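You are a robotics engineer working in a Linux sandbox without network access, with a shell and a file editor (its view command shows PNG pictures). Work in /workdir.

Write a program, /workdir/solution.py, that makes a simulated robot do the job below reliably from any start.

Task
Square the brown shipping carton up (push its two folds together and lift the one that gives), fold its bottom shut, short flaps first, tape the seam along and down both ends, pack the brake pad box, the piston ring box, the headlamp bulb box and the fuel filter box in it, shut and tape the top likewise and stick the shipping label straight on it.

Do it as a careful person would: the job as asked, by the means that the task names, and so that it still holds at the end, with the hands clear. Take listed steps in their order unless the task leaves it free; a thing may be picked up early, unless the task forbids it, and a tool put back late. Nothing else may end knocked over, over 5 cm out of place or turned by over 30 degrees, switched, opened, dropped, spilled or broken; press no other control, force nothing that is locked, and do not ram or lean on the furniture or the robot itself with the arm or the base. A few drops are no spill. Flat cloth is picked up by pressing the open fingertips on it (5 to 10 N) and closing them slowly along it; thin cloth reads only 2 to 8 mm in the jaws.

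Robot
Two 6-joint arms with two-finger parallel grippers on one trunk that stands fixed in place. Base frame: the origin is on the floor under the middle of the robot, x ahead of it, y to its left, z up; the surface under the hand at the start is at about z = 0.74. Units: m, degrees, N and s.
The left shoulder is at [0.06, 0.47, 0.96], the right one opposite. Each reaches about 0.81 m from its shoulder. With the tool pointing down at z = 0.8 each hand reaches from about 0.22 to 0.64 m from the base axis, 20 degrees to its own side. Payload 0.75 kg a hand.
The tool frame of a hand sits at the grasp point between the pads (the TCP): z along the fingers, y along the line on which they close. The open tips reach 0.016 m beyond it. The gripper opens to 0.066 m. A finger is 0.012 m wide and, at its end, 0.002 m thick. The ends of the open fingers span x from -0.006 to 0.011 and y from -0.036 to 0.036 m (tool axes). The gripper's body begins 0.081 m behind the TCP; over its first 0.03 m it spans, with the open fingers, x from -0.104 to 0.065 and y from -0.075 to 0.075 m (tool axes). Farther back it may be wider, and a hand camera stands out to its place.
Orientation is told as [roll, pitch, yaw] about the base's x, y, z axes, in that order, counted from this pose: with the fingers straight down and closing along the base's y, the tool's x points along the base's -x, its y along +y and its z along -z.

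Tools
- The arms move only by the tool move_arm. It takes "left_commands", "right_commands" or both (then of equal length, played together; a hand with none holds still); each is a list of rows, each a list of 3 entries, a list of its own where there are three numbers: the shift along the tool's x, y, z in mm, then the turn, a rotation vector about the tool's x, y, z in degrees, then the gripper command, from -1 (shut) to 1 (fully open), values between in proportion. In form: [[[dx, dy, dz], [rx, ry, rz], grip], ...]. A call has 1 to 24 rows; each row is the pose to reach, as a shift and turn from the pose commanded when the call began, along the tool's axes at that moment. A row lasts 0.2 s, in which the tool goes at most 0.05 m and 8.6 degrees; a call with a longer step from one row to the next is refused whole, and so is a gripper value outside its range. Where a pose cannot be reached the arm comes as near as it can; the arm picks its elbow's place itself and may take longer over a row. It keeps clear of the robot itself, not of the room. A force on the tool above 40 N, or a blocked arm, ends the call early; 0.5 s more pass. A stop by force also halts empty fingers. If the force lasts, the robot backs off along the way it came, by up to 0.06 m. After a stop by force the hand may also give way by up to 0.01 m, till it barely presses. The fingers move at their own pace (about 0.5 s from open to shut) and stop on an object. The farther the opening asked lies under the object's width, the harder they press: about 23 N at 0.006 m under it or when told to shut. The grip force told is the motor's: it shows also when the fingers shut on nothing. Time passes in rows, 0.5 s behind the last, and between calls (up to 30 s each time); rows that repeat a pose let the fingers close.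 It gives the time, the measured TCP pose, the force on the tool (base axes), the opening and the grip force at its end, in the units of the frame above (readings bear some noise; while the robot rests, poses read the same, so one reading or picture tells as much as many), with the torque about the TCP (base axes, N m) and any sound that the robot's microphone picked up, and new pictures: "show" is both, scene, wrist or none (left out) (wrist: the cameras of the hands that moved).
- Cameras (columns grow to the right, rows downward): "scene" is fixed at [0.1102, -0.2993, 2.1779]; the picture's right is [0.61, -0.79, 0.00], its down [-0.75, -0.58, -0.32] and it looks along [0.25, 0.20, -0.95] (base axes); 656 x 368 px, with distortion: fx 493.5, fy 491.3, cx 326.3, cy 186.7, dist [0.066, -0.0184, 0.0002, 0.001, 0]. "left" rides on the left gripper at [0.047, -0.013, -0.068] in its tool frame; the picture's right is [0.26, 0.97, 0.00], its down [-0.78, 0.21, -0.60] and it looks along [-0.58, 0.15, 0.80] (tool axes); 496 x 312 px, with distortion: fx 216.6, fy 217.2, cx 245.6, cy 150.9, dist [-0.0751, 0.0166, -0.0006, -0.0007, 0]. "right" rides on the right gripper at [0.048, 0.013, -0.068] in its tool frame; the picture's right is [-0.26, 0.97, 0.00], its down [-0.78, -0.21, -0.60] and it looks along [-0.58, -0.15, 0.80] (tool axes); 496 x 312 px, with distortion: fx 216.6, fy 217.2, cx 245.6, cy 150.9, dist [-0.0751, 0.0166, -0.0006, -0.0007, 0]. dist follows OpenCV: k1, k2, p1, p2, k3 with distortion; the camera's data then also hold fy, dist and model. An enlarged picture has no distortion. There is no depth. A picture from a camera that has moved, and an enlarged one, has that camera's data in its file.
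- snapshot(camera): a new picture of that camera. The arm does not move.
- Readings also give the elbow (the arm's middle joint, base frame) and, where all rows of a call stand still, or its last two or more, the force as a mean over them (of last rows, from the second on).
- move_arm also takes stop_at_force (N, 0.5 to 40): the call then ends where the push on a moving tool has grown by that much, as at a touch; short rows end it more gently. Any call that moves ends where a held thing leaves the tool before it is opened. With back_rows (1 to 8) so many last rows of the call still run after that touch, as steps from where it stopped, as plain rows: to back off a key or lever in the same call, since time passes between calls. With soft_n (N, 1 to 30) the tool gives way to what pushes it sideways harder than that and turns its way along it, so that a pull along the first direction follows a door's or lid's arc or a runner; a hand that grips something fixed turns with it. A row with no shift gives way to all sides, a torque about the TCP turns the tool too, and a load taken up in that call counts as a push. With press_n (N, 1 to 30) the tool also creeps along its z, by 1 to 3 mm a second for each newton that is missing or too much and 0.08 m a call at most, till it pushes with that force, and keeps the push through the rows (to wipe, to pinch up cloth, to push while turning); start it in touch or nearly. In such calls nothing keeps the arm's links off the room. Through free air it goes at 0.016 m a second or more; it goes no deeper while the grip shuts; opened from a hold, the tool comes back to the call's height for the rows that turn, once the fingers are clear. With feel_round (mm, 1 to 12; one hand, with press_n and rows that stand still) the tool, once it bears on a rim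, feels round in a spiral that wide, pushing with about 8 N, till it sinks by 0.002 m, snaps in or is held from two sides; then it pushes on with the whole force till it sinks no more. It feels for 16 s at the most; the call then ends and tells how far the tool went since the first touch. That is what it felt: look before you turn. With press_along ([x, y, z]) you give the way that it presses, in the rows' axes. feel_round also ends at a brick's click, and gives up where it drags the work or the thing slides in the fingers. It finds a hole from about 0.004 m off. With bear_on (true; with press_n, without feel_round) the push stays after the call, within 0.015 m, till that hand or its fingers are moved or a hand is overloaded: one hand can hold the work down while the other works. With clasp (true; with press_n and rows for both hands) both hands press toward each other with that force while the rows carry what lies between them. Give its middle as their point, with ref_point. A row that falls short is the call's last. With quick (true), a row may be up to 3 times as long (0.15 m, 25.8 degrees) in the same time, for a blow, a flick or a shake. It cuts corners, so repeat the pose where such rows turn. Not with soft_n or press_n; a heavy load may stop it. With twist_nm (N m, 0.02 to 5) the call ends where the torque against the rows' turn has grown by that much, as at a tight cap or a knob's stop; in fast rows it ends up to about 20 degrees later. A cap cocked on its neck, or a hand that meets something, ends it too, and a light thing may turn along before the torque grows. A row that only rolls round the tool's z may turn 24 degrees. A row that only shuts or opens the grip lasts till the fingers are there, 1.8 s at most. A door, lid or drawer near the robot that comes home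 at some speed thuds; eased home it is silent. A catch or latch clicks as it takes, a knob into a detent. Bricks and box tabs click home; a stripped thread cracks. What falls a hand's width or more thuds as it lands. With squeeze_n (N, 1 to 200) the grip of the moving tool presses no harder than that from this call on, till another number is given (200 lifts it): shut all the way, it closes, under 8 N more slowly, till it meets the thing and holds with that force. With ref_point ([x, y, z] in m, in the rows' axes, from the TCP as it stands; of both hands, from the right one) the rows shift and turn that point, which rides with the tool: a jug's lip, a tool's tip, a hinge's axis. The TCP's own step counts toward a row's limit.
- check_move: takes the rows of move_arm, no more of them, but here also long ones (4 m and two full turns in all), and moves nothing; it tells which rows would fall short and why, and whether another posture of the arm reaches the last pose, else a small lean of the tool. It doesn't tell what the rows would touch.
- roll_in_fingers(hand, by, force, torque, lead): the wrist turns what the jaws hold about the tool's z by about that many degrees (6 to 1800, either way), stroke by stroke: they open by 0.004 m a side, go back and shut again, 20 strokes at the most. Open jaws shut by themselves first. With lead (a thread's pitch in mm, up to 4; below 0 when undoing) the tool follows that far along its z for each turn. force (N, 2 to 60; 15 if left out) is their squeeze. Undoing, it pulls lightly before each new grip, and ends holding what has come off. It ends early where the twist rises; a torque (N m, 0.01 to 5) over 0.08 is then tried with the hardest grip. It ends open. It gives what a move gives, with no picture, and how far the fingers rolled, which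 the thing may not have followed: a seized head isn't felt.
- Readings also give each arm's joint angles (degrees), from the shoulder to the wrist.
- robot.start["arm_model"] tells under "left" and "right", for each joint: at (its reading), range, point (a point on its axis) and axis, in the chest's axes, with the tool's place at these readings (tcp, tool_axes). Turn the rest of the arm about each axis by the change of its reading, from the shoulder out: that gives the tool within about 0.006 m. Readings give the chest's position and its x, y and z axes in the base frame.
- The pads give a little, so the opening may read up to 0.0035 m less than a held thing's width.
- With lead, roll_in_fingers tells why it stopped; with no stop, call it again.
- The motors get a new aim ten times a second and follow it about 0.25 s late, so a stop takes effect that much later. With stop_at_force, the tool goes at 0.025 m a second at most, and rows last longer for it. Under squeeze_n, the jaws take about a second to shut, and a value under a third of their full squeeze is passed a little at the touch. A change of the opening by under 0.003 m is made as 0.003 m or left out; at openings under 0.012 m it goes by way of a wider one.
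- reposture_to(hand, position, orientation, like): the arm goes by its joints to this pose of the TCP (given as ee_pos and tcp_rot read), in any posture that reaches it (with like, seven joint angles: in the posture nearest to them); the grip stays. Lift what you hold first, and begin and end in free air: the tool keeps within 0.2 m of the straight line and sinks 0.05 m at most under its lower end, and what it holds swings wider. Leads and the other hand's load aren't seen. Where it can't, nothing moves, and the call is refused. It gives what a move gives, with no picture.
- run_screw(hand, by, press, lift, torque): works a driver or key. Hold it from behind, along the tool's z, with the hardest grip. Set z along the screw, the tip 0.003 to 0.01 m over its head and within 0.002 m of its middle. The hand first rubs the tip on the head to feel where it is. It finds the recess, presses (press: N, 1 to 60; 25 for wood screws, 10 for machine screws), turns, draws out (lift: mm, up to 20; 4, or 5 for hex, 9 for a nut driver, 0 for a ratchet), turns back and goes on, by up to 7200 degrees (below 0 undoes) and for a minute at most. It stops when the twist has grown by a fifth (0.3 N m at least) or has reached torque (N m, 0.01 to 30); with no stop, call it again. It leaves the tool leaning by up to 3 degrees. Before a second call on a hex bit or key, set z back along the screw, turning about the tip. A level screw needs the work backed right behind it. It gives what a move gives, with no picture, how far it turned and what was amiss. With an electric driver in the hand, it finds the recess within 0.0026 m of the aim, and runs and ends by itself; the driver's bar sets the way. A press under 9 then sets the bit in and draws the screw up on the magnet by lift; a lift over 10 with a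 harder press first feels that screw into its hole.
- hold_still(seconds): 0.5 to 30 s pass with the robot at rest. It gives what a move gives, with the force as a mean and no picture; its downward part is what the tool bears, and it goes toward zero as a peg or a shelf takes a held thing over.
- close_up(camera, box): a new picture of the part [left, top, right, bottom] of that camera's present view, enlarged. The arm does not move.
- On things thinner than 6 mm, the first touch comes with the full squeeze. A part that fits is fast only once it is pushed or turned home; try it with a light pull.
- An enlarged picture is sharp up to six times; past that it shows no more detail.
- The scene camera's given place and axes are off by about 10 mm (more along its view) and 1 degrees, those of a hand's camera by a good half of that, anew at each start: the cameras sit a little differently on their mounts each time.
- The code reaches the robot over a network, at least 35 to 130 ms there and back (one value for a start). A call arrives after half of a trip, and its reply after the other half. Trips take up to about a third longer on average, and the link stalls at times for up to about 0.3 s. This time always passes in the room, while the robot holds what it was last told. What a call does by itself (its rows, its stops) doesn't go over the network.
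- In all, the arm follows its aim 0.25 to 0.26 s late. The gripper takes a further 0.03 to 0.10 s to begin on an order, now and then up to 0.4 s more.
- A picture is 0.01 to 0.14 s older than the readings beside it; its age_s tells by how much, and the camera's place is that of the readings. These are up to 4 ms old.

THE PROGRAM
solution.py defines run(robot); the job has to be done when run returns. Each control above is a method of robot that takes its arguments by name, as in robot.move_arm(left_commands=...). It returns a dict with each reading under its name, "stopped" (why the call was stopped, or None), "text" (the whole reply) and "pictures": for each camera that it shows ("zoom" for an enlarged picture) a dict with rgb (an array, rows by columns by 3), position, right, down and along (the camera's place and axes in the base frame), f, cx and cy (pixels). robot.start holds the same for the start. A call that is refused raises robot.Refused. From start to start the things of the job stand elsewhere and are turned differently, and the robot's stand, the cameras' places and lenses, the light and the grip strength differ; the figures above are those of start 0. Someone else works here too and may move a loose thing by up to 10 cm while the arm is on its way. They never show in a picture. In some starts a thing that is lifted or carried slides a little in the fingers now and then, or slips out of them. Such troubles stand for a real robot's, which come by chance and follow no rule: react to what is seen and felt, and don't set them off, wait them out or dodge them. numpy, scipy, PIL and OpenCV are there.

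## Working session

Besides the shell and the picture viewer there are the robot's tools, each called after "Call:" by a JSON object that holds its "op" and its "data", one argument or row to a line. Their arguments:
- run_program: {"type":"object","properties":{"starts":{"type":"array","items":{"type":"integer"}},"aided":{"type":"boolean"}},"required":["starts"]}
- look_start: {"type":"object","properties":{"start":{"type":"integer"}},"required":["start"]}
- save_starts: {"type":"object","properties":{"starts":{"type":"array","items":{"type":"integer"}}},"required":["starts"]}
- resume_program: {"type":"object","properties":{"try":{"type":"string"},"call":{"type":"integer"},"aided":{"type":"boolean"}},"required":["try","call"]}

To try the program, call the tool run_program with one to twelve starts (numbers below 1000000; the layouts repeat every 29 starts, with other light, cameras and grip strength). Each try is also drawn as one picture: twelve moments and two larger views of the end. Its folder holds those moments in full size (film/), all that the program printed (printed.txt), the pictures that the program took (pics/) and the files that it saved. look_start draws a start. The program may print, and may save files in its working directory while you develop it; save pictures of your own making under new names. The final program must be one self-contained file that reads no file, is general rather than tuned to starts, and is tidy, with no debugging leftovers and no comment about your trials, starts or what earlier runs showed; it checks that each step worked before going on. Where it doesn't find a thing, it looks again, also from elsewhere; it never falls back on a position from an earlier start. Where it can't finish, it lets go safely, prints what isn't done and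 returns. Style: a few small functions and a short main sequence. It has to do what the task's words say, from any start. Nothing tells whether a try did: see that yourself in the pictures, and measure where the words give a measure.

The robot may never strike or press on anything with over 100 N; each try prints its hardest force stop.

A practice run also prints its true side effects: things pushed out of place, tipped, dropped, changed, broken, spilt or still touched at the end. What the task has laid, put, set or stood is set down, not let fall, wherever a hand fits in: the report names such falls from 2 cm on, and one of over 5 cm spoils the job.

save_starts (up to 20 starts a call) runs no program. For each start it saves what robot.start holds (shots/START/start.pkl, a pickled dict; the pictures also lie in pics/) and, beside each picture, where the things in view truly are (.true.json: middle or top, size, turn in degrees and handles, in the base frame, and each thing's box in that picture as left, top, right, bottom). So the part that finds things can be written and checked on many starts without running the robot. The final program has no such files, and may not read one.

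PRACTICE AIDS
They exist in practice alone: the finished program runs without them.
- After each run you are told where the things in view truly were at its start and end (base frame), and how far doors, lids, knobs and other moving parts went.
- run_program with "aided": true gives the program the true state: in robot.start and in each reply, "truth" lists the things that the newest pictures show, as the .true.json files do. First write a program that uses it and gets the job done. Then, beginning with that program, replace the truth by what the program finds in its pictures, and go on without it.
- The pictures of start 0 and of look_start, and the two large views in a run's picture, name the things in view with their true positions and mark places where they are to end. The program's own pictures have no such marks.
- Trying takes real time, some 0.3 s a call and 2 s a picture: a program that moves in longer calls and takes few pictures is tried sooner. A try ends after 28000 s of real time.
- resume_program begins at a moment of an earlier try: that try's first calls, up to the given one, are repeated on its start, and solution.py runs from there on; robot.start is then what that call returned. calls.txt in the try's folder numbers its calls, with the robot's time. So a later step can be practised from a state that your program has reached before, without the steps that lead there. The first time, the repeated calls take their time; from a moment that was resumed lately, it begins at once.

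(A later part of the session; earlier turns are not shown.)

```bash
cd /workdir; cat src/things.py; cat src/dev.py; cat b.py
```

```text
# ---------------------------------------------------------------- the things

NEAR, FAR, RIGHT_FLAP, LEFT_FLAP = range(4)
LONG_FLAPS = {LEFT: LEFT_FLAP, RIGHT: RIGHT_FLAP}
FLAP, FACE, FLOOR = 0.086, 0.053, -0.045
BOARD = TABLE + 0.009
BRAKE, RING, BULB, FILTER = 'brake pad box', 'piston ring box', 'headlamp bulb box', 'fuel filter box'
GOODS = {BRAKE: vec(0.085, 0.052, 0.03), RING: vec(0.075, 0.055, 0.022),
         BULB: vec(0.078, 0.04, 0.04), FILTER: vec(0.088, 0.038, 0.038)}
# The gun's frame lies in its roller, with x from the handle to the roller and z up when it lies on its side.
GUN_HANDLE = vec(-0.234, 0.035, 0)
GUN_GRIP = pose(vec(-0.184, 0.035, -0.018), lean(0, 10, 180))
GUN_HELD = pose(vec(-0.191, 0.042, -0.018), lean(0, 44, 180))  # lifted, it swings until the handle rests on the hand


@dataclass(frozen=True)
class Carton:
    """The carton, with the end that is worked on up or, when it lies, toward the robot."""
    x: float
    y: float
    az: float
    shear: float = 90
    lying: bool = False
    based: bool = False  # whether the other end is shut
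    flaps: tuple = (0, 0, 0, 0)

    @property
    def level(self):
        """The frame in its middle with x along the seam and z up."""
        height = 0.004 + 0.085 * np.sin(np.radians(self.shear)) if self.lying else FACE if self.based else 0.137
        return pose(vec(self.x, self.y, TABLE + height), turn(Z, self.az))

    @property
    def frame(self):
        """The frame in its middle with x along the seam and z toward the end that is worked on."""
        return self.level @ pose(0 * Z, turn(X, -90 * self.lying))

    @property
    def half_length(self):
        return 0.124 + 0.085 * abs(np.cos(np.radians(self.shear)))

    def point(self, along, across, up):
        return at(self.level, (along, across, up))

    def hinge(self, flap):
        """The frame in the middle of a flap's hinge, with x out of the carton and y along the hinge."""
        side = 1 if flap in (FAR, LEFT_FLAP) else -1
        if flap in (NEAR, FAR):
            middle, out = vec(0.12 * side, 0, 0.047), self.shear - 90 * side
        else:
            middle, out = 0.085 * side * heading(self.shear) + 0.051 * Z, 90 * side
        return self.frame @ pose(middle + 0.002 * heading(out), turn(Z, out))

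    def on_flap(self, flap, angle, radius, off=0.0):
        """A point this far from a flap's hinge and `off` its outer face, were it folded by this angle."""
        return at(self.hinge(flap), turn(Y, -angle) @ vec(off, 0, radius))

    def bounds(self):
        skew, spread = np.radians(self.shear), FLAP * np.sin(np.radians(max(0, -min(self.flaps))))
        top = FACE + (0 if min(self.flaps) > 85 else FLAP)
        bottom = FACE + (0 if self.based else FLAP)
        return (backed(self.frame, (bottom - top) / 2),
                vec(self.half_length, 0.004 + 0.085 * np.sin(skew) + spread, (top + bottom) / 2))


# ================================================================ development shim (not in the final program)
import pickle, base64, builtins, traceback, time
from PIL import Image
np.set_printoptions(precision=3, suppress=True, linewidth=220)
TRUTH, FRESH, DEV = {}, {}, dict(n=0, step='', shots=0)
def log(*a):
    with open('log.txt', 'a') as f: builtins.print(*a, file=f)
print = log

class Spy:
    """Wraps the robot: counts calls, keeps the truth, saves pictures."""
    def __init__(s, robot): s.robot, s.start, s.Refused = robot, robot.start, robot.Refused; s.note(robot.start)
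    def note(s, r):
        if 'left_ee_pos' in r: DEV['last'] = {k: v for k, v in r.items() if k != 'pictures'}
        if r.get('truth') and r.get('pictures'):
            FRESH.clear(); FRESH.update({t['name'].replace('brown shipping carton ', ''): t for t in r['truth']}); TRUTH.update(FRESH)
        return r
    def __getattr__(s, name):
        def f(**k):
            DEV['n'] += 1
            try: r = s.note(getattr(s.robot, name)(**k))
            except s.Refused as e: log('   REFUSED', DEV['n'], name, str(e)[:300]); raise
            extra = [l for l in r.get('text', '').split('\n') if not l.startswith(('left', 'right', 'chest', 'time_s', 'stops so')) and l.strip()]
            if extra and name not in ('snapshot', 'close_up') and not all(l.startswith('heard') for l in extra): log('   NOTE', DEV['n'], ' | '.join(extra)[:300])
            return r
        return f

def native():
    """Carton from the truth: frame (x to left wall, y to back wall, z to top), shear, flap angles."""
    s = TRUTH['left wall']['now']
    for k in ('back wall', 'right wall', 'left wall'):
        if k in FRESH: s = 180 - FRESH[k]['now'] if k == 'back wall' else FRESH[k]['now']
    e = vec(-np.cos(np.radians(s)), np.sin(np.radians(s)), 0); o = vec(e[1], -e[0], 0)
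    mid = {'left': .12 * X + .002 * o, 'right': -.12 * X - .002 * o, 'back': .085 * e + .002 * Y, 'front': -.085 * e - .002 * Y}
    A, B = [], []
    for src in (FRESH, TRUTH):
        for w, p in mid.items():
            if w + ' wall' in src: A.append(p); B.append(src[w + ' wall']['centre'])
            for end, sg in (('top', 1), ('bottom', -1)):
                if f'{w} {end} flap' in src: A.append(p + sg * Z * (.047 if w in ('left', 'right') else .051)); B.append(src[f'{w} {end} flap']['pivot'])
        if len(A) >= 4: break
    A, B = np.array(A), np.array(B)
    R = Rotation.align_vectors(B - B.mean(0), A - A.mean(0))[0].as_matrix()
    return pose(B.mean(0) - R @ A.mean(0), R), s

def true_carton(based):
    N, s = native(); end = 'top' if based else 'bottom'
    lying = abs(N[2, 2]) < .7
    up = N[:3, 2] * (1 if based else -1)
    if not lying and up[2] < 0: end = 'bottom' if based else 'top'; up = -up
    sx = 1 if N[:3, 0] @ heading(60) > 0 else -1
    x = N[:3, 0] * sx; sy = 1 if np.cross(up, x) @ N[:3, 1] > 0 else -1
    names = ('right', 'left')[::sx] + ('front', 'back')[::sy]
    fl = tuple(TRUTH.get(f'{w} {end} flap', {}).get('now', 0) for w in names)
    DEV['tilt'] = round(np.degrees(np.arcsin(abs(N[2, 2])) if lying else np.arccos(min(1, abs(N[2, 2])))), 1); DEV['z'] = N[2, 3].round(3)
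    return Carton(N[0, 3], N[1, 3], azimuth(x), s if sx * sy < 0 else 180 - s, lying, based and end == 'top', fl)

def true_gun(y=Y):
    if 'red tape gun' not in TRUTH:
        t = TRUTH['shipping label']; L = pose(vec(*t['centre'][:2], .778), turn(Z, t['yaw'] + 90)); return L @ pose(vec(-.155, -.164, 0) - GUN_HANDLE)
    t = TRUTH['red tape gun']; h = np.array(t['handles'][0]); d = unit(np.array(t['centre']) - h)
    z = unit(np.cross(d, y)); R = np.column_stack([d, np.cross(z, d), z]) @ turn(Z, -10.25)
    return pose(h - R @ GUN_HANDLE, R)

def show(c): return f'({c.x:.3f},{c.y:.3f}) az {c.az:.0f} sh {c.shear:.0f}{" lying" * bool(c.lying)}{" based" * bool(c.based)}' + (f' tilt {DEV.get("tilt")} z {DEV.get("z")}' if DEV.get('tilt', 0) > .5 else '') + (f' fl {np.round(c.flaps).astype(int)}' if max(abs(f - 90) for f in c.flaps) > 1.5 else '')

def inside(c):
    out = []
    for k in GOODS:
        if k in TRUTH and c.based:
            p = at(inv(c.frame), TRUTH[k]['centre'])
            if abs(p[0]) < .15 and abs(p[1]) < .12: out.append(f'{k.split()[-2]}{"" if k in FRESH else "?"} {(p * 1000).round().astype(int)} y{wrapped(TRUTH[k]["yaw"] - c.az, 180):.0f}' + (f' t{TRUTH[k]["tilt"]}' if TRUTH[k]['tilt'] else ''))
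    return ' '.join(out)

def changed(t):
    t = t.replace('?', '').replace('-0', '0'); same = t == DEV.get('inside'); DEV['inside'] = t; return '' if same else t

class TruthSight:
    def __init__(s, robot): s.robot = robot; s.view = robot.snapshot(camera='scene')['pictures']['scene']
    def hidden(s, points, centres, radii):
        eye = s.view['position']; d = points - eye; L = norm(d, axis=1); d /= L[:, None]
        t = np.clip(d @ (centres - eye).T, 0, L[:, None])
        return (norm(eye + d[:, None] * t[..., None] - centres, axis=-1) < radii + .02).any(1)
    def shot(s, tag, centre=None, size=.3):
        p = s.robot.snapshot(camera='scene')['pictures']['scene']; fresh = dict(FRESH); out = dict(scene=p)
        if centre is not None and SAVE:
            d = centre - p['position']; u = vec(d @ p['right'], d @ p['down']) / (d @ p['along']) * p['f'] + (p['cx'], p['cy']); r = size / norm(d) * p['f']
            H, W = p['rgb'].shape[:2]
            out['zoom'] = s.robot.close_up(camera='scene', box=[int(max(0, u[0] - r)), int(max(0, u[1] - r * .75)), int(min(W, u[0] + r)), int(min(H, u[1] + r * .75))])['pictures']['zoom']
            FRESH.update(fresh)
        if SAVE:
            name = f'{DEV["n"]:04d}_{DEV["step"]}_{tag}'; Image.fromarray(out.get('zoom', p)['rgb']).save(name + '.png')
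            pickle.dump(dict(out, truth=dict(TRUTH), fresh=dict(FRESH), last=DEV['last']), open(name + '.pkl', 'wb'))
    def carton(s, guess):
        s.shot('carton', guess.level[:3, 3]); c = true_carton(guess.based); log(DEV['n'], 'look', show(c), inside(c)); return c
    def flat_carton(s): s.shot('flat'); return true_carton(False)
    def gun(s): s.shot('gun'); return true_gun()
    def held_gun(s, guess): s.shot('held', guess[:3, 3] + .1 * Z); return true_gun(guess[:3, 1])
    def goods(s):
        s.shot('goods'); return {k: pose(TRUTH[k]['centre'], turn(Z, TRUTH[k]['yaw'])) for k in GOODS}
    def box(s, k):
        s.shot('box'); return pose(TRUTH[k]['centre'], turn(Z, TRUTH[k]['yaw']))
    def label(s):
        t = TRUTH['shipping label']; return pose(t['centre'], turn(Z, t['yaw'] + 90))
if 'Sight' not in globals() or USE_TRUTH: Sight = TruthSight

def see(job, tag, size=.2, up=.06):
    global SAVE; was, SAVE = SAVE, True; TruthSight.shot(job.sight, tag, job.carton.level[:3, 3] + up * Z, size); SAVE = was

def probe(arms, tag=''):
    job = DEV['job']
    if 'DRY' in globals(): return
    arms.robot.snapshot(camera='scene'); c = true_carton(job.carton.based); S = inv(c.level); r = arms.reading
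    hands = [f'{h[0].upper()} {(at(S, arms.pose(h)[:3, 3]) * 1000).round().astype(int)} F{(S[:3, :3] @ r[h + "_ft_force"]).round().astype(int)} g{arms.opening(h) * 1000:.0f}' for h in SIDE]
    now = show(c); same = now == DEV.get('shown'); DEV['shown'] = now
    hands = [t for h, t in zip(SIDE, hands) if DEV.get(h) is None or norm(DEV[h] - arms.pose(h)[:3, 3]) > .002]; DEV.update({h: arms.pose(h)[:3, 3] for h in SIDE})
    log(' ', DEV['n'], tag, *hands, '' if same else now, changed(inside(c)), *([DEV['extra'](arms, c)] if DEV.get('extra') else []))

def gun_extra(arms, c):
    if arms.opening(LEFT) > .05 or arms.opening(LEFT) < .01 or 'red tape gun' not in FRESH: return ''
    G = inv(c.frame) @ true_gun(-arms.pose(LEFT)[:3, 1]); x = G[:3, 0]; H = inv(true_gun(-arms.pose(LEFT)[:3, 1])) @ arms.pose(LEFT)
    h = ' '.join(l[7:] for l in arms.reading['text'].splitlines() if l.startswith('heard'))
    return f'GUN {(G[:3, 3] * 1000).round().astype(int)} lean {np.degrees(np.arctan2(-x[0], -x[2])):.0f} side {np.degrees(np.arcsin(-x[1])):.0f} piv {np.degrees(np.arctan2(H[0, 2], -H[2, 2])):.0f} tw {np.degrees(np.arcsin(H[1, 2])):.0f} {h}'
DEV['extra'] = gun_extra

_play = Arms.play
def play(s, rows, **o):
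    if DEV['step'] not in VERBOSE or 'DRY' in globals(): return _play(s, rows, **o)
    n = len(next(iter(rows.values())))
    for k in range(0, n, CHUNK):
        try: _play(s, {h: f[k:k + CHUNK] for h, f in rows.items()}, **o)
        finally:
            if not DEV.get('quiet'): probe(s)
Arms.play = play
_reach = Arms.reach
def reach(s, *a, **k):
    DEV['quiet'] = True
    try: _reach(s, *a, **k)
    finally: DEV['quiet'] = False
    if DEV['step'] in VERBOSE: probe(s, 'reached')
Arms.reach = reach
_swing = Arms.swing
def swing(s, *a, **k):
    DEV['quiet'] = True
    try: _swing(s, *a, **k)
    finally: DEV['quiet'] = False
Arms.swing = swing

def run(robot):
    robot = Spy(robot); job = DEV['job'] = Job(robot); first = 0
    if 'STATE' in globals():
        st = pickle.loads(base64.b64decode(STATE)); first = st['k']; DEV['n'] += st['n']
        job.__dict__.update(st['job']); job.arms.__dict__.update(st['arms']); TRUTH.update({**st['truth'], **TRUTH})
        if job.carton: job.carton = Carton(**job.carton)
        if 'sight' in st and not USE_TRUTH: job.sight.__dict__.update(st['sight'])
    for k, step in list(enumerate(STEPS + (None,)))[first:]:
        j = {a: b for a, b in job.__dict__.items() if a not in ('arms', 'sight')}
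        if job.carton: j['carton'] = dict(job.carton.__dict__)
        with open('state.pkl', 'ab') as f: pickle.dump(dict(k=k, n=DEV['n'], job=j, truth=dict(TRUTH), q={h: job.arms.joints(h) for h in SIDE}, arms={a: b for a, b in job.arms.__dict__.items() if a not in ('robot', 'reading')}, sight={a: b for a, b in job.sight.__dict__.items() if a not in ('robot', 'arms', 'view')}), f)
        if step is None or k > LAST: break
        DEV['step'] = step.__name__; log(f'== {k} {step.__name__} call {DEV["n"]} t={job.arms.reading["time_s"]}')
        try: step(job)
        except Exception: log(traceback.format_exc()[-400:]); break
    log('== end call', DEV['n'], 't', job.arms.reading['time_s'])
#!/usr/bin/env python3
"""Builds solution.py for development: b.py [-r RUN[:START] STEP] [-l LAST] [-v step,step] [-c CHUNK] [-s] [-p] [-x extra.py]"""
import argparse, glob, pickle, base64, os
a = argparse.ArgumentParser(); a.add_argument('-r', nargs=2); a.add_argument('-l', type=int, default=99); a.add_argument('-v', default=''); a.add_argument('-c', type=int, default=24)
a.add_argument('-s', action='store_true'); a.add_argument('-p', action='store_true'); a.add_argument('-x'); a.add_argument('-o', default='solution.py'); a = a.parse_args()
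R = lambda f: open('/workdir/src/' + f).read() if os.path.exists('/workdir/src/' + f) else ''
head = f'\nVERBOSE, CHUNK, LAST, SAVE, USE_TRUTH = {a.v.split(",")!r}, {a.c}, {a.l}, {a.s}, {not a.p}\n'
if a.r:
    n, _, st = a.r[0].partition(":"); d = glob.glob(f"/workdir/runs/{int(n):03d}_" + (f"start{st}" if st else "*"))[0]; f = open(d + '/state.pkl', 'rb'); got = None
    while True:
        try: s = pickle.load(f)
        except EOFError: break
        if s['k'] == int(a.r[1]): got = s
    head += 'STATE = ' + repr(base64.b64encode(pickle.dumps(got))) + '\n'; print('resume', os.path.basename(d), 'call', got['n'])
open('/workdir/' + a.o, 'w').write(R('core.py') + R('things.py') + R('see.py') + R('job.py') + head + R('dev.py') + (open(a.x).read() if a.x else ''))
```

```bash
cd /workdir; sed -n 1,290p src/job.py
```

```text
# ---------------------------------------------------------------- the job

class Job:
    """The robot and what is known of its things."""

    def __init__(self, robot):
        self.arms, self.sight = Arms(robot), Sight(robot)
        self.carton = self.place = self.gun_home = self.held = self.label = self.goods = self.board = None
        self.arms.obstacles = {'table and boards': (pose(vec(0, 0, TABLE)), vec(2, 2, 0.07)),
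                               'stand': (pose(vec(-0.1, 0, TABLE)), vec(0.27, 0.6, 0.1)),
                               'back of the table': (pose(vec(0.9, 0, TABLE)), vec(0.2, 1, 0.25))}

    def clear_view(self, frame, half, hands=SIDE):
        """Swings arms aside until they hide nothing of this box from the scene camera."""
        points = at(frame, half * np.array(list(product((-1, 0, 1), repeat=3))))
        for hand in hands:
            now = self.arms.joints(hand)
            choices = [raised(now, up) - vec(out, 0, 0, 0, 0, 0) for out in range(0, int(now[0]) + 80, 12) for up in (0, 15, 35)]
            choices = [now] + [joints for joints in choices if self.arms.clearance(hand, [joints]) > 0.04]
            self.arms.swing(hand, min(choices, key=lambda joints: self.sight.hidden(points, *arm_balls(hand, joints)).sum()))

    def expect(self, **changes):
        self.carton = replace(self.carton, **changes)
        self.arms.obstacles['carton'] = self.carton.bounds()

    def look(self, hands=SIDE):
        """Measures the carton anew."""
        frame, half = self.carton.bounds()
        self.clear_view(frame, half + 0.01, hands)
        self.carton = self.sight.carton(self.carton)
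        self.expect()
        return self.carton

    def until(self, done, action, what, tries=3):
        """Repeats an action until its check passes."""
        for _ in range(tries):
            if done():
                return
            try:
                action()
            except Trouble as trouble:
                print(f'Trying again to {what}: {trouble}')
                self.arms.withdraw()
        if not done():
            raise Trouble(f'could not {what}')


def work_place(gun):
    """A place on the table beside the tape board that both arms reach, side on to the left shoulder."""
    handle = at(gun, GUN_HANDLE)
    places = [vec(x, y, 0.96) for x in np.arange(max(0.35, handle[0] - 0.015), 0.5, 0.005)
              for y in handle[1] - np.arange(0.235, 0.37, 0.005)]
    best = min(places, key=lambda place: 3 * abs(norm(place - SHOULDER[LEFT]) - 0.555) + 2 * abs(place[0] - 0.39))
    return dict(x=best[0], y=best[1], az=max(36, azimuth(best - SHOULDER[LEFT]) + 95))


def board_under(goods):
    """The frame and half size of the board that the spares stand on in two rows."""
    places = np.array([frame[:3, 3] for frame in goods.values()])
    length = unit((places[2:].mean(0) - places[:2].mean(0)) * (1, 1, 0))
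    return pose(places.mean(0) + 0.01 * length, turn(Z, azimuth(length))), vec(0.17, 0.105, 0.05)


def survey(job):
    job.clear_view(pose(vec(0.47, -0.02, TABLE)), vec(0.15, 0.55, 0.02))
    job.carton, job.gun_home, job.label = job.sight.flat_carton(), job.sight.gun(), job.sight.label()
    job.goods = job.sight.goods()
    job.place, job.board = work_place(job.gun_home), board_under(job.goods)
    job.expect()


def to_gun(job, point):
    return GUN_HANDLE[1] - at(inv(job.gun_home), point)[1]


class Squeeze:
    """Where the hands go as the lying carton opens, with its left fold drawn away from the tape gun."""

    def __init__(self, job):
        self.arms, self.carton = job.arms, job.carton
        self.along = heading(self.carton.az)
        self.pitch = turn(self.along, -12)  # hands in line with the forearms give way less
        self.first = vec(self.carton.x, self.carton.y, TABLE) + self.along * self.carton.half_length
        self.first_room = to_gun(job, self.first)

    def room(self, shear):
        gained = 0.2 * (np.cos(np.radians(max(self.carton.shear, 32))) - np.cos(np.radians(shear)))
        return np.clip(self.first_room + gained, self.first_room, max(self.first_room, 0.22))

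    def wall(self, shear):
        return Z * np.sin(np.radians(shear)) - self.along * np.cos(np.radians(shear))

    def left_fold(self, shear):
        return self.first - self.along * (self.room(shear) - self.first_room)

    def push(self, shear):
        """The force on the right fold: toward the left fold at first, then down the wall so that nothing slides."""
        squeeze = np.interp(shear, (20, 34, 45, 60, 72, 84), (18, 14.5, 11, 8, 6, 0))
        bearing = np.interp(shear, (70, 84, 105, 135), (0, 14, 12, 5))
        return (squeeze * unit(0.24 * self.along - 0.17 * self.wall(shear))
                + min(bearing, 4) * self.wall(shear + 90) - bearing * self.wall(shear))

    def left(self, shear, share=1.0):
        """The left fingertips as a stop: leaning on the table, their front edge is level with the crease."""
        tilt = np.interp(self.room(shear), (0.115, 0.145, 0.17, 0.21), (12, 20, 20, 36))
        risen = np.interp(shear, (20, 40), (0, 1))
        frame = pose(self.left_fold(shear) + 0.003 * self.along + 0.005 * risen * Z, self.pitch @ lean(self.carton.az + 180, tilt))
        return self.arms.pushing(LEFT, frame, -share * self.push(min(shear, 70)) * (1, 1, 0) - 7 * (share > 0) * (1 - risen) * Z)

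    def right(self, shear, share=1.0):
        """The flank of the right fingers on the other fold, rolling over it as it rises."""
        fold = self.left_fold(shear) - 0.244 * self.along + 0.17 * self.wall(shear) + 0.008 * Z
        frame = pose(fold, self.pitch @ lean(self.carton.az, np.interp(shear, (30, 80), (14, -35)), 90))
        return self.arms.pushing(RIGHT, frame @ pose((0, -0.005, 0.013)), share * self.push(shear))

    def both(self, shear, share=1.0):
        return {LEFT: self.left(shear, share), RIGHT: self.right(shear, share)}

    def parted(self, shear, gap):
        return {hand: shifted(frame, gap * SIDE[hand] * self.along) for hand, frame in self.both(shear, 0).items()}


def drag(job, shift):
    """Slides the flat carton lengthwise with the left fingertips."""
    arms, along = job.arms, heading(job.carton.az)
    frame = pose(job.carton.point(0.02, 0, 0.007), lean(job.carton.az + 180, 12))
    arms.grip({LEFT: SHUT}, 1)
    arms.travel(LEFT, shifted(frame, 0.04 * Z))
    arms.touch({LEFT: frame})
    arms.move({LEFT: arms.pushing(LEFT, shifted(frame, shift * along), 4 * np.sign(shift) * along - 7 * Z)}, 0.04)
    arms.move({LEFT: [shifted(frame, shift * along + height * Z) for height in (0.005, 0.05)]})


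def best_shift(job):
    """How far the flat carton should slide for a fingertip to fit between each fold and the board beside it."""
    def room(shift):
        left, right = (job.carton.point(shift + side * job.carton.half_length, 0, 0) for side in (1, -1))
        corners = [job.carton.point(shift - job.carton.half_length, across, 0) for across in (-0.137, 0.137)]
        return min((to_gun(job, left) - 0.095) / 3, box_distance(right, *job.board) - 0.025,
                   box_distance(corners, *job.board).min() + 0.005, 0.017) - 0.1 * abs(shift)

    return max(np.arange(-0.06, 0.06, 0.003), key=room)


def squeeze_open(job, gap, rise):
    """Pushes the two folds together, lifts the right one and takes it well past square, since card springs back."""
    arms, squeeze, start = job.arms, Squeeze(job), job.carton.shear
    along, parted = squeeze.along, squeeze.parted(start, gap)

    def push_to(shears, share=1.0):
        """Gives the distance between the hands afterwards."""
        arms.move(together([squeeze.both(shear, share) for shear in shears]), 0.045, 20)
        span = apart(arms.pose(LEFT), arms.pose(RIGHT))[0]
        if span < norm(0.24 * along - 0.17 * squeeze.wall(shears[-1])) - 0.02:
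            raise Trouble('a fingertip slipped off its fold')
        return span

    arms.grip({LEFT: SHUT, RIGHT: SHUT}, 1)
    for hand, frame in parted.items():
        arms.travel(hand, shifted(frame, 0.09 * Z), frame, *(squeeze.both(shear)[hand] for shear in sweep(start, 86)))
    arms.reach(lifted(parted, 0.02))
    if start < 5:
        heights = arms.touch(parted)
        hand = max(heights, key=heights.get)
        if heights[hand] > TABLE + 0.008:
            arms.shift({LEFT: 0.07 * Z, RIGHT: 0.07 * Z})
            drag(job, -0.012 * SIDE[hand])
            raise Trouble('no room for a finger beside a fold')
        arms.lag[RIGHT] += rise * Z
    else:
        arms.reach({RIGHT: parted[RIGHT]})
        arms.touch({LEFT: parted[LEFT]})
    push_to([start], 0.45)
    if start < 20:
        try:
            flat = push_to([start + 7], 0.55)
            push_to([start + 9])
            if flat - push_to([start + 18, start + 32]) < 0.007:
                raise Trouble('the folds did not give')
        except Trouble:
            arms.move(together([squeeze.both(start + 6, 0.45), lifted(parted, 0.008)]), 0.06)
            raise
        start += 38
    push_to(sweep(min(start, 80), 86, 6))
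    away = squeeze.left(86, 0)
    arms.move({LEFT: [shifted(away, 0.03 * along + 0.03 * Z), shifted(away, 0.16 * along + 0.17 * Z)]})
    arms.move({RIGHT: [squeeze.right(shear) for shear in sweep(94, 141)]}, 0.05)
    arms.wait(4.5)
    arms.move({RIGHT: [shifted(squeeze.right(135, 0), height * Z) for height in (0.02, 0.12)]}, 0.05)
    middle = squeeze.left_fold(90) - 0.124 * along
    job.expect(x=middle[0], y=middle[1], shear=90)


def square_up(job):
    gaps, rises = cycle((0.008, 0.008, 0.012, 0.012)), cycle((0, 0.005, 0.009))
    if abs(best_shift(job)) > 0.008:
        drag(job, best_shift(job))
    job.until(lambda: abs(job.look().shear - 90) < 7, lambda: squeeze_open(job, next(gaps), next(rises)),
              'square the carton up', tries=10)


def turn_up(job):
    """Pinches a short flap of the lying carton and stands it at the work place, that end up."""
    arms, carton = job.arms, job.carton
    goal = replace(carton, lying=False, **job.place)
    sagged = replace(goal, shear=90 if goal.based else 78).hinge(NEAR) @ inv(goal.hinge(NEAR))  # its weight skews an open tube
    goal = sagged @ goal.frame
    pinch = pose(carton.on_flap(NEAR, carton.flaps[NEAR], FLAP - 0.03))
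    pinch = inv(carton.frame) @ pose(pinch[:3, 3] + 0.02 * Z, lean(carton.az - 90, 45))
    lifted, above = shifted(carton.frame, 0.06 * Z), shifted(goal, 0.04 * Z)
    way = [shifted(blend(lifted, above, share), 0.045 * np.sin(np.pi * share) * Z) @ pinch for share in np.linspace(0, 1, 9)]
    arms.grip({RIGHT: 0.4}, 1)
    arms.travel(RIGHT, backed(carton.frame @ pinch, 0.08), *way)
    arms.reach({RIGHT: backed(carton.frame @ pinch, 0.055)})
    arms.reach({RIGHT: carton.frame @ pinch}, 0.08)
    arms.grip({RIGHT: SHUT})
    arms.move({RIGHT: way}, 0.2, 42)
    arms.move({RIGHT: shifted(goal @ pinch, 0.003 * Z)}, 0.04)
    arms.grip({RIGHT: 0.2})
    arms.move({RIGHT: backed(arms.goal(RIGHT), 0.08)})
    job.expect(lying=False, **job.place)


def stand_up(job):
    job.until(lambda: not job.look().lying, lambda: turn_up(job), 'stand the carton up')


def together(steps):
    return {hand: [step[hand] for step in steps] for hand in SIDE}


def lifted(frames, height):
    return {hand: shifted(frame, height * Z) for hand, frame in frames.items()}


def come_down(arms, steps, grip, lift=0.07):
    """Lowers both hands to the first of these pairs of poses, in postures that suit them all."""
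    arms.grip({LEFT: grip, RIGHT: grip}, 1)
    for hand, path in together(steps).items():
        arms.travel(hand, shifted(path[0], lift * Z), *path)
    arms.reach(lifted(steps[0], lift / 2 + 0.01))
    arms.reach(steps[0], tolerance=0.004)


def pinching_long_flaps(carton, angle):
    return {hand: carton.hinge(flap) @ pose(0 * Z, turn(Y, -angle)) @ pose((FLAP - 0.026) * Z, lean(-90 * SIDE[hand], -22 * SIDE[hand]))
            for hand, flap in LONG_FLAPS.items()}


def carry_and_spread(job):
    """Pinches both long flaps, takes the carton to the work place, trues it and bends the flaps out of the way."""
    arms, carton = job.arms, job.carton
    goal = replace(carton, shear=90, **job.place)
    past = replace(goal, shear=90 + np.clip(0.8 * (90 - carton.shear), -15, 15))
    angle = min(np.mean(carton.flaps[2:]), -6)
    found = {hand: pinching_long_flaps(carton, min(carton.flaps[flap], -6))[hand] for hand, flap in LONG_FLAPS.items()}
    steps = [found, lifted(found, 0.02), lifted(pinching_long_flaps(past, angle), 0.02)]
    steps += [pinching_long_flaps(past, bent) for bent in sweep(angle, -48)]
    come_down(arms, steps, 0.4)
    arms.grip({LEFT: SHUT, RIGHT: SHUT})
    arms.move(together(steps[1:]), 0.08)
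    arms.wait(4)
    arms.move(together([pinching_long_flaps(goal, bent) for bent in sweep(-48, -28)]), 0.08)
    arms.grip({LEFT: 0.2, RIGHT: 0.2})
    arms.move({hand: backed(arms.goal(hand), 0.07) for hand in SIDE})
    job.expect(shear=90, flaps=(*carton.flaps[:2], -28, -28), **job.place)


def in_place(job):
    carton, place = job.look(), job.place
    return (np.hypot(carton.x - place['x'], carton.y - place['y']) < 0.02 and abs(carton.az - place['az']) < 6
            and abs(carton.shear - 90) < 8 and max(carton.flaps[2:]) < -18)


def spread(job):
    job.until(lambda: in_place(job), lambda: carry_and_spread(job), 'put the carton in place with its long flaps spread')


def bend_in(job):
    """Straddles both short flaps and pushes them in at once, far enough for them to spring back to level."""
    arms, carton = job.arms, job.carton
    start = min(carton.flaps[:2])

    def width(angle):
        return np.interp(angle, (60, 95), (0.042, 0.024))

    def hands(angle):
        state = replace(carton, shear=np.interp(angle, (5, 60), (carton.shear, 90)))
```

```bash
cd /workdir; sed -n 290,540p src/job.py; cat e16.py; cat dry2.py; cat dryhooks.py; cat lg.sh
```

```text
        state = replace(carton, shear=np.interp(angle, (5, 60), (carton.shear, 90)))
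        radius, tilt = np.interp(angle, (70, 110), (0.064, 0.061)), np.interp(angle, (20, 60, 110, 150), (18, 26, 22, 6))
        return {hand: pose(state.on_flap(flap, angle, radius, 0.002) + 0.008 * heading(state.az + 90),
                           lean(azimuth(-state.hinge(flap)[:3, 0]), tilt, -90 * side)) @ pose(-side * width(angle) / 2 * Y)
                for flap, (hand, side) in zip((FAR, NEAR), SIDE.items())}

    angles = sweep(start - 14, 158, 16)
    come_down(arms, [*map(hands, angles)], opened(width(angles[0])))
    for angle in (*angles[1:], angles[-1]):
        arms.grips.update({hand: opened(width(angle)) for hand in SIDE})
        arms.track(hands(angle))
    arms.wait(3.5)
    arms.relax()
    arms.move(together([*map(hands, sweep(150, 95, 20)), lifted(hands(95), 0.12)]), 0.1)
    job.expect(flaps=(90, 90, *carton.flaps[2:]))


def fold_short_flaps(job):
    job.until(lambda: min(job.look().flaps[:2]) > 85, lambda: bend_in(job), 'fold the short flaps')


def press_top(job, along, across, force):
    """Bears on the shut carton with the right fingertips, from its right side."""
    arms, carton = job.arms, job.carton
    frame = pose(carton.point(along, across, FACE + 0.003), lean(carton.az + 58, 42))
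    arms.reach({RIGHT: shifted(frame, 0.016 * Z)}, 0.06, 0.004)
    arms.lag[RIGHT][2] = SAG
    arms.move({RIGHT: arms.pushing(RIGHT, frame, -force * Z)}, 0.04)


def bend_shut(job):
    """Folds both long flaps down; the right hand then spans the seam and holds them."""
    arms, carton = job.arms, job.carton

    def hands(angle, off=0.004):
        return {hand: pose(carton.on_flap(flap, angle, 0.058, off) + along * heading(carton.az), lean(carton.az + az, 42))
                for hand, flap, along, az in ((LEFT, LEFT_FLAP, 0, -90), (RIGHT, RIGHT_FLAP, 0.012, 58))}

    start = min(carton.flaps[2:])
    steps = [hands(start, 0.04)] + [hands(angle) for angle in sweep(start, 90)]
    come_down(arms, steps, SHUT, 0.08)
    arms.move(together(steps[1:] + [{hand: arms.pushing(hand, frame, -8 * Z) for hand, frame in steps[-1].items()}]), 0.08)
    arms.wait(2)
    arms.move({RIGHT: shifted(steps[-1][RIGHT], 0.016 * Z + 0.03 * heading(carton.az))}, 0.05)
    arms.grip({RIGHT: OPEN})
    press_top(job, 0.072, 0, 14)
    arms.move({LEFT: [shifted(steps[-1][LEFT], 0.02 * Z), backed(steps[-1][LEFT], 0.12)]})
    job.expect(flaps=(90, 90, 90, 90))


def fold_long_flaps(job):
    job.until(lambda: min(job.look([LEFT]).flaps[2:]) > 82, lambda: bend_shut(job), 'fold the long flaps')


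def gun_at(job, along, up, tilt, across=0.0, side=0.0):
    """The left hand's pose for the gun's roller here on the carton, its handle tilted forward and to the left."""
    lag, upright = job.arms.lag[LEFT], np.column_stack([-Z, -X, Y])
    gun = shifted(job.carton.frame @ pose(vec(along, across, up), turn(Y, tilt) @ upright @ turn(Y, side)), lag)
    return shifted(within_reach(LEFT, gun @ job.held, gun[:3, 3]), -lag)


def gun_way(job):
    """From above the gun's place round the carton's left side to its near end."""
    grip, up = job.gun_home @ GUN_GRIP, 0.91 - job.carton.frame[2, 3]
    return [shifted(grip, 0.13 * Z + 0.04 * job.gun_home[:3, 0]), pose(vec(*grip[:2, 3], 1.04), lean(0, 5, 180)),
            gun_at(job, 0, up, -5, 0.2), gun_at(job, -0.18, up, -5, 0.13), gun_at(job, -0.18, up, -5)]


def take_gun(job):
    """Lifts the handle in a light grip, so that it swings to its stop on the hand, and only then grips hard."""
    arms, grip, job.held = job.arms, job.gun_home @ GUN_GRIP, GUN_HELD
    way = gun_way(job)
    arms.grip({LEFT: OPEN}, 1)
    arms.travel(LEFT, shifted(grip, 0.12 * Z), grip, *way)
    arms.reach({LEFT: shifted(grip, 0.05 * Z)})
    arms.reach({LEFT: grip}, 0.06)
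    arms.grip({LEFT: SHUT}, 7, squeeze_n=10)
    arms.move({LEFT: [shifted(grip, 0.07 * Z + 0.012 * job.gun_home[:3, 0]), way[0]]}, 0.08)
    arms.grip({LEFT: SHUT}, 4, squeeze_n=200)
    arms.move({LEFT: way[1:]}, 0.12)
    arms.reach({LEFT: gun_at(job, -0.165, -0.003, -10)})
    job.held = inv(job.sight.held_gun(arms.pose(LEFT) @ inv(job.held))) @ arms.pose(LEFT)


def put_gun_back(job):
    arms, grip = job.arms, job.gun_home @ GUN_GRIP
    arms.move({LEFT: gun_way(job)[2::-1]}, 0.12)
    arms.reach({LEFT: shifted(grip, 0.004 * Z)}, 0.06)
    arms.grip({LEFT: 0.4})
    arms.move({LEFT: shifted(grip, 0.15 * Z)})


def roll(job, *places, speed=0.05):
    """Takes the roller through these places and tells whether tape was heard to come off.

    The arm is soft, so a place inside the carton stands for a push on it."""
    job.arms.heard = ''
    job.arms.move({LEFT: [gun_at(job, *place) for place in places]}, speed, 15)
    return 'rip' in job.arms.heard


def tape_wall(job, on_wall, lowest):
    """Presses the roller on an end wall, harder until the tape takes, and runs it up over the edge."""
    for depth in np.arange(0.028, 0.08, 0.012):
        if roll(job, *(on_wall(lowest + up, depth) for up in (0.018, 0, 0.018))):
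            roll(job, on_wall(lowest, depth + 0.012), on_wall(0.07, depth + 0.012))
            return
    raise Trouble('the tape did not take on an end wall')


def tape_near_wall(job):
    """The gun hangs along this wall, so a turn of the wrist does the pressing."""
    job.arms.reach({LEFT: gun_at(job, -0.15, 0.005, -12)}, tolerance=0.004)
    tape_wall(job, lambda up, depth: (depth - 0.137, up + 0.2 * depth, -12 - 300 * depth, -0.004), -0.012)
    roll(job, (-0.105, 0.09, -10), (-0.105, 0.062, -3))


def tape_top(job, first, last):
    def on_top(along):
        return along, np.interp(along, (-0.1, 0.1), (0.035, 0.02)), np.interp(along, (-0.04, 0), (0, 12)), 0.004, 3

    if not roll(job, *map(on_top, np.linspace(first, last, 6))):
        raise Trouble('the tape did not take on the seam')


def tape_far_wall(job):
    """The gun swings over in the air and is drawn back against the wall."""
    roll(job, (0.115, 0.08, 12), (0.155, 0.075, 25), (0.15, 0.015, 65, 0, 6))
    tape_wall(job, lambda up, depth: (0.13 - depth, up, 65, 0, 6), -0.022)
    roll(job, (0.11, 0.11, 60), (0.19, 0.15, 30), speed=0.1)


def tape_seam(job):
    arms = job.arms
    tape_near_wall(job)
    tape_top(job, -0.105, -0.04)
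    arms.shift({RIGHT: 0.04 * Z})
    arms.grip({RIGHT: SHUT}, 1)
    arms.shift({RIGHT: -0.07 * heading(job.carton.az + 90) + 0.01 * Z})
    press_top(job, -0.05, -0.06, 14)
    tape_top(job, -0.04, 0.112)
    tape_far_wall(job)
    arms.move({LEFT: [gun_at(job, 0.17, 0.14, 15, 0.03), gun_at(job, 0.1, 0.11, 10, 0.17)]})
    arms.shift({RIGHT: 0.07 * Z})


def clasping(frame, tilt, gap=0.0):
    """Both hands on the end walls; fingertips hold only when they stand nearly square to the card."""
    aims = {LEFT: turn(X, -50) @ lean(180, tilt - 8, 180), RIGHT: turn(X, -38) @ lean(0, tilt)}
    return {hand: frame @ pose((side * (0.126 + gap), 0.025, 0.005), aims[hand]) for hand, side in SIDE.items()}


def lay_down(job):
    """Clasps the taped carton by its end walls and lays it down with its open end toward the robot."""
    arms, first = job.arms, job.carton.frame
    goal = Carton(0.44, at(job.gun_home, GUN_HANDLE)[1] - 0.31, 90, lying=True, based=True)
    middle, last = replace(goal, x=0.42, lying=False, based=False).frame, goal.level @ pose(0 * Z, turn(X, 90))
    way = [(first, 74)] * 2 + [(shifted(blend(first, middle, share), 0.02 * Z), 74 + 12 * share) for share in (0, 0.3, 0.6, 1)]
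    way += [(shifted(blend(middle, last, share), (0.02 + 0.03 * np.sin(np.pi * share)) * Z), 86) for share in (0.2, 0.4, 0.6, 0.8)]
    way += [(shifted(last, height * Z), 80) for height in (0.015, 0, -0.008)]
    come_down(arms, [clasping(first, 74, 0.025), *(clasping(*step) for step in way)], OPEN, 0.09)
    arms.move(clasping(first, 74), 0.04)
    for frame, tilt in way:
        arms.track(clasping(frame, tilt), {hand: -9 * side * frame[:3, 0] for hand, side in SIDE.items()})
    arms.move(clasping(*way[-1]), 0.05)
    arms.shift({hand: 0.025 * side * Y for hand, side in SIDE.items()}, 0.05)
    arms.move(lifted(clasping(last, 60, 0.04), 0.13))
    job.carton = goal
    job.expect()


def tip_over(job):
    job.until(lambda: job.look().lying, lambda: lay_down(job), 'tip the carton over')


def berth(job, name):
    """Where a box is to stand: three lengthwise in a row and the last across them, clear of the short flaps' swing."""
    across, up, az = {BRAKE: (-0.04, 0, 0), RING: (0.04, 0, 0), BULB: (0, 0, 0), FILTER: (0, GOODS[BULB][2], 90)}[name]
    return job.carton.frame @ pose(vec(0, across, FLOOR + up + GOODS[name][2] / 2), turn(Z, az))


def placing(job, name):
    """The hand's pose at a box's berth, leant off the flaps and toward the shoulder, and its hold on the box."""
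    box = berth(job, name)
    across = at(inv(job.carton.frame), box[:3, 3])[1]
    top = (GOODS[name][2] / 2 - 0.017) * Z
    if name == FILTER:
        hold = pose(top, lean(0, 0))
        return within_reach(RIGHT, box @ pose(0 * Z, turn(Z, 180)) @ hold), hold
    hold = pose(top, lean(0, 15))
    return within_reach(RIGHT, box @ pose(abs(across) / 6 * Z, turn(X, 350 * across)) @ hold), hold


def pick(job, name, hold, destination):
    arms, box = job.arms, job.sight.box(name)
    grips = [box @ pose(0 * Z, turn(Z, az)) @ hold for az in (0, 180)]
    goal = postures(RIGHT, destination)[0]
    grip = min(grips, key=lambda grip: 20 * apart(grip, within_reach(RIGHT, shifted(grip, 0.05 * Z)))[1]
               + norm(postures(RIGHT, grip)[0] - goal))
    arms.grip({RIGHT: OPEN}, 1)
    arms.travel(RIGHT, shifted(grip, 0.09 * Z), grip)
    arms.reach({RIGHT: shifted(grip, 0.04 * Z)})
    arms.reach({RIGHT: grip}, 0.06)
    arms.grip({RIGHT: SHUT}, 5)
    arms.move({RIGHT: shifted(grip, 0.1 * Z)})
    if abs(arms.opening(RIGHT) - GOODS[name][1]) > 0.007:
        raise Trouble(f'the fingers missed the {name}')


def put_in(job, name):
    arms, (frame, hold) = job.arms, placing(job, name)
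    above = shifted(frame, 0.012 * heading(job.carton.az) + (0.985 - frame[2, 3]) * Z)
    pick(job, name, hold, above)
    arms.travel(RIGHT, above, frame)
    arms.reach({RIGHT: [blend(above, frame, 0.7), shifted(frame, 0.015 * Z)]}, 0.1)
    arms.move({RIGHT: shifted(frame, -0.003 * Z)}, 0.04)
    arms.grip({RIGHT: opened(GOODS[name][1] + 0.014)})
    arms.move({RIGHT: [shifted(frame, 0.03 * Z), above]})


def part_boxes(job):
    """Opens the fingers between the two flat boxes, which slides them to the walls."""
    arms, frame = job.arms, job.carton.frame @ pose((FLOOR + 0.008) * Z, lean(0, 15))
    above = shifted(frame, 0.012 * heading(job.carton.az) + 0.2 * Z)
    arms.grip({RIGHT: SHUT}, 1)
    arms.travel(RIGHT, above, frame)
    arms.reach({RIGHT: [blend(above, frame, 0.7), shifted(frame, 0.03 * Z)]}, 0.1)
    arms.reach({RIGHT: frame}, 0.05)
    for width in (0.02, 0.035, 0.048, 0.02):
        arms.grip({RIGHT: opened(width)}, 1)
    arms.move({RIGHT: [shifted(frame, 0.03 * Z), above]})


def pack(job):
    for name in GOODS:
        if name == BULB:
            job.look()
            part_boxes(job)
        job.look()
        put_in(job, name)
    job.look()


STEPS = (survey, square_up, stand_up, spread, fold_short_flaps, fold_long_flaps, take_gun, tape_seam, put_gun_back,
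         tip_over, stand_up, spread, pack, fold_short_flaps, fold_long_flaps, take_gun, tape_seam, put_gun_back)
def run(robot):
    b = begin(robot); c=V(.408,.082,.929); az=42; a=heading(az); n=np.cross(Z,a); R=lean(az,68,90); S=standing(c,az,1)
    def lr(t):
        l=b.fresh.get('shipping label')
        log(b.n,t,at(inv(S),tips(b,'left')),b.F('left'),l and (at(inv(S),l['centre']),l['yaw'],l['tilt'],l['foot_top_z']),carton_truth(b)[:3,3])
    b.move(right=shifted(b.cmd['right'],V(0,-.12,.03)))
    b.move(left=[shifted(b.cmd['left'],Z*.1),tip(V(.45,.3,1.06),lean(20,68,90)),tip(c-a*.03+Z*.09,R)],show='scene'); lr('over')
    b.see(c,.15,'a')
    for s,z in ((-.03,.055),(-.042,.035),(-.048,.018),(-.05,.004)):
        b.go(left=tip(c+a*s+Z*z,R),v=.04); b.snap('scene'); lr(z)
    b.see(c,.15,'b')
    b.hand(left=-.7); b.snap('scene'); lr('open')
    for k in range(3):
        b.move(left=shifted(b.cmd['left'],-a*.012+Z*.002),v=.04,show='scene'); lr('back')
    b.see(c,.15,'c')
    b.move(left=shifted(b.cmd['left'],-a*.01+Z*.05),v=.04,show='scene'); lr('back')
    b.see(c,.15,'d')
    b.dump()
"""Kinematic dry run of solution.py on layouts: dry2.py [layouts]. Reports reach, joint limits, leans forced by reach, near collisions."""
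import sys, os, pickle, numpy as np
sys.path.insert(0, '/workdir'); from lay import layout
src = open('/workdir/solution.py').read(); os.makedirs('/tmp/dry', exist_ok=True); os.chdir('/tmp/dry')
def one(n):
    g = {'__name__': 'builtins', 'DRY': True}; exec(src, g); g.pop('STATE', None); globals().update({k: v for k, v in g.items() if not k.startswith('__') and k not in ('print', 'run', 'ALL', 'ERR', 'TIMES')})
    s0 = pickle.load(open(f'/workdir/shots/{n}/start.pkl', 'rb')); T = layout(n); W = {}
    lab = T['shipping label']; L = pose(vec(*lab['centre']), turn(Z, lab['yaw'] + 90)); H = pose(vec(*at(L, (-.155, -.164, 0))[:2], .778), L[:3, :3])
    a, b = np.array(T['left wall']['pivot']), np.array(T['back wall']['pivot']); m = a + (b - a) / .24 * .035
    things = {'stand': (pose(vec(-.1, 0, .74)), vec(.26, .6, .093)), 'table': (pose(vec(.6, 0, .7)), vec(.4, 1, .03)), 'feeder': (shifted(L, vec(.012, 0, -.04)), vec(.045, .045, .036)), 'leaflet': (pose(vec(H[0, 3] + .45, m[1], .8)), vec(.06, .22, .2)),
              'gun': (H @ pose(vec(.13, .026, 0)), vec(.054, .054, .029)), 'handle': (H @ pose(vec(.1, -.005, 0)), vec(.15, .03, .02))}
    for k in GOODS:
        if k in T: things[k[:6]] = (pose(T[k]['centre'], turn(Z, T[k]['yaw'])), GOODS[k] / 2)
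    def warn(kind, v):
        os.environ.get("V") and __import__("builtins").print(DEV["n"], kind, round(v), Fake.me.q); k = (DEV["step"], kind); W[k] = max(W.get(k, -1e9), v)
    class Fake:
        class Refused(Exception): pass
        def __init__(s):
            s.q = {h: np.delete(s0[h + '_joint angles'], 2) for h in SIDE}; s.T = {h: joint_frames(h, s.q[h])[2] for h in SIDE}; s.t = 0; s.start = s.reply(); Fake.me = s
        def reply(s):
            r = dict(stopped=None, text='heard: rip', time_s=round(s.t), pictures=dict(s0['pictures']))
            for h in SIDE:
                r[h + '_ee_pos'] = backed(s.T[h], TIP)[:3, 3] - SAG * Z; r[h + '_tcp_rot'] = Rotation.from_matrix(s.T[h][:3, :3] @ DOWN).as_euler('xyz', degrees=True)
                r[h + '_ft_force'] = r[h + '_torque'] = [0, 0, 0]; r[h + '_finger_gap'] = DEV.get('gap', .004); r[h + '_joint angles'] = np.insert(s.q[h], 2, 0)
            return r
        def check(s, h, q):
            over = np.maximum(q - HIGHEST, LOWEST - q)
            if over.max() > -2: warn(f'{h[0]} limit q{over.argmax()}', over.max())
            c, r = arm_balls(h, q); keep = np.ones(len(r), bool); keep[[14, 17]] = False; c = c - SAG * Z
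            for k, box in things.items():
                if k in DEV.get('ignore', ()): continue
                d = (box_distance(c, *box) - r)[keep].min()
                if d < .005: warn(f'{h[0]} hits {k}', -d * 1000)
            o = LEFT if h == RIGHT else RIGHT; c2, r2 = arm_balls(o, s.q[o]); d = (norm(c[:, None] - c2, axis=-1) - r2 - r[:, None])[keep][:, keep].min()
            if d < .005: warn('arms touch', -d * 1000)
        def move_arm(s, **k):
            P = {h: [backed(backed(s.T[h], TIP) @ pose(np.array(r[0]) / 1000, Rotation.from_rotvec(r[1], degrees=True).as_matrix()), -TIP) for r in k[h + '_commands']] for h in SIDE if h + '_commands' in k}
            n = len(next(iter(P.values())))
            for i in range(n):
                for h in P:
                    d = apart(backed(s.T[h], TIP), backed(P[h][i], TIP))
                    if d[0] > .05 or d[1] > 8.6: warn('row too long', d[1])
                    q = following(h, P[h][i], s.q[h]); j = np.abs(q - s.q[h]).max()
                    if j > 30: warn(f'{h[0]} jump', j)
                    s.q[h], s.T[h] = q, P[h][i]
                for h in P: s.check(h, s.q[h])
            s.t += .2 * n + .5
            return s.reply()
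        def reposture_to(s, hand, position, orientation, like):
            q = np.delete(like, 2)
            for u in np.linspace(s.q[hand], q, 8): s.check(hand, u)
            s.t += 1 + np.abs(q - s.q[hand]).max() / 50; s.q[hand] = q; s.T[hand] = joint_frames(hand, q)[2]
            return s.reply()
        def __getattr__(s, n): return lambda **k: s.reply()
    class Believe(TruthSight):
        def shot(s, *a, **k): pass
        def carton(s, guess): return guess
        def flat_carton(s): return Carton(m[0], m[1], azimuth(a - b), 2, True)
        def gun(s): return H @ pose(-GUN_HANDLE)
        def label(s): return L
    if os.path.exists('/workdir/dryhooks.py'): exec(open('/workdir/dryhooks.py').read(), dict(globals(), **locals()))
    wr = g['within_reach']
    def within(h, f, *a):
        o = wr(h, f, *a); d = apart(o, f)[1]
        if d > 3 and sys._getframe(2).f_code.co_name != 'travel' and sys._getframe(1).f_code.co_name not in ('travel', '<lambda>'): warn(f'{h[0]} leans', d)
        return o
    out = []
    g.update(Sight=Believe, within_reach=within, log=lambda *a: out.append(' '.join(map(str, a))), print=lambda *a: out.append('PRINT ' + ' '.join(map(str, a))))
    g['pickle'] = type('P', (), dict(dump=staticmethod(lambda *a: None)))
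    g['run'](Fake()); job = DEV['job']
    bad = [l[-200:] for l in out if not l.startswith('==')][:2]
    if bad: ERR.setdefault(bad[0], []).append(n)
    TIMES.append(out[-1])
    for k, v in W.items(): ALL.setdefault(k, []).append((round(v), n))
ALL, ERR, TIMES = {}, {}, []
import sys as _s; _s.modules.setdefault('builtins', __builtins__)
for n in map(int, sys.argv[1:] or range(29)): one(n)
print(TIMES[0])
for e, ns in list(ERR.items())[:3]: print('ERR', ns, e)
for (st, kind), v in ALL.items():
    v.sort(reverse=True); print(f'{st}: {kind} x{len(v)}:', ' '.join(f'{a}@{n}' for a, n in v[:4]))
Believe.goods = lambda s: {k: pose(T[k]['centre'], turn(Z, T[k]['yaw'])) if k in T else pose(vec(.45, -.4, .76)) for k in GOODS}
Believe.held_gun = lambda s, guess: guess
def _box(s, k, *a):
    DEV['gap'] = GOODS[k][1]; DEV.setdefault('ignore', set()).add(k[:6]); return Believe.goods(s)[k]
Believe.box = _box
g['squeeze_open'] = lambda job, *a: job.expect(shear=90, y=job.carton.y - .02)
#!/bin/bash
# lg.sh [run] : logs of a run, shortened
r=${1:-$(ls runs | tail -1 | cut -c1-3)}
for d in runs/${r}_*; do echo "# $d"; sed -e 's/ tilt 0.0//; s/ fl \[0 0 0 0\]//; s/; the commanded pose is now the measured one//; s/  */ /g; s/\[ /[/g' $d/log.txt | cut -c1-${W:-170} | grep -v '^ *[~^]*$' | head -${N:-70}; done
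```

```bash
cd /workdir; ls runs | tail -5; ls runs/097*/ runs/097*/film runs/097*/pics | head -60; ls start0 start0/pics; ls shots/3 shots/3/pics
```

```text
093_start17
094_start17
095_start17
096_start17
097_start17
runs/097_start17/:
calls.txt
film
film.png
log.txt
pics
printed.txt
solution.py
state.pkl

runs/097_start17/film:
00_599s.png
01_599s.png
02_611s.png
03_615s.png
04_617s.png
05_621s.png
06_623s.png
07_627s.png
08_635s.png
09_674s.png
10_715s.png
11_786s.png

runs/097_start17/pics:
565_scene.json
565_scene.png
566_scene.json
566_scene.png
567_scene.json
567_scene.png
569_scene.json
569_scene.png
576_scene.json
576_scene.png
579_scene.json
579_scene.png
581_scene.json
581_scene.png
583_scene.json
583_scene.png
585_scene.json
585_scene.png
587_scene.json
587_scene.png
589_scene.json
589_scene.png
591_scene.json
591_scene.png
593_scene.json
593_scene.png
595_scene.json
595_scene.png
597_scene.json
597_scene.png
599_scene.json
599_scene.png
601_scene.json
601_scene.png
603_scene.json
start0:
pics

start0/pics:
000_left.json
000_left.png
000_right.json
000_right.png
000_scene.json
000_scene.png
shots/3:
pics
start.pkl

shots/3/pics:
000_left.json
000_left.png
000_left.true.json
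000_right.json
000_right.png
000_right.true.json
000_scene.json
000_scene.png
000_scene.true.json
```

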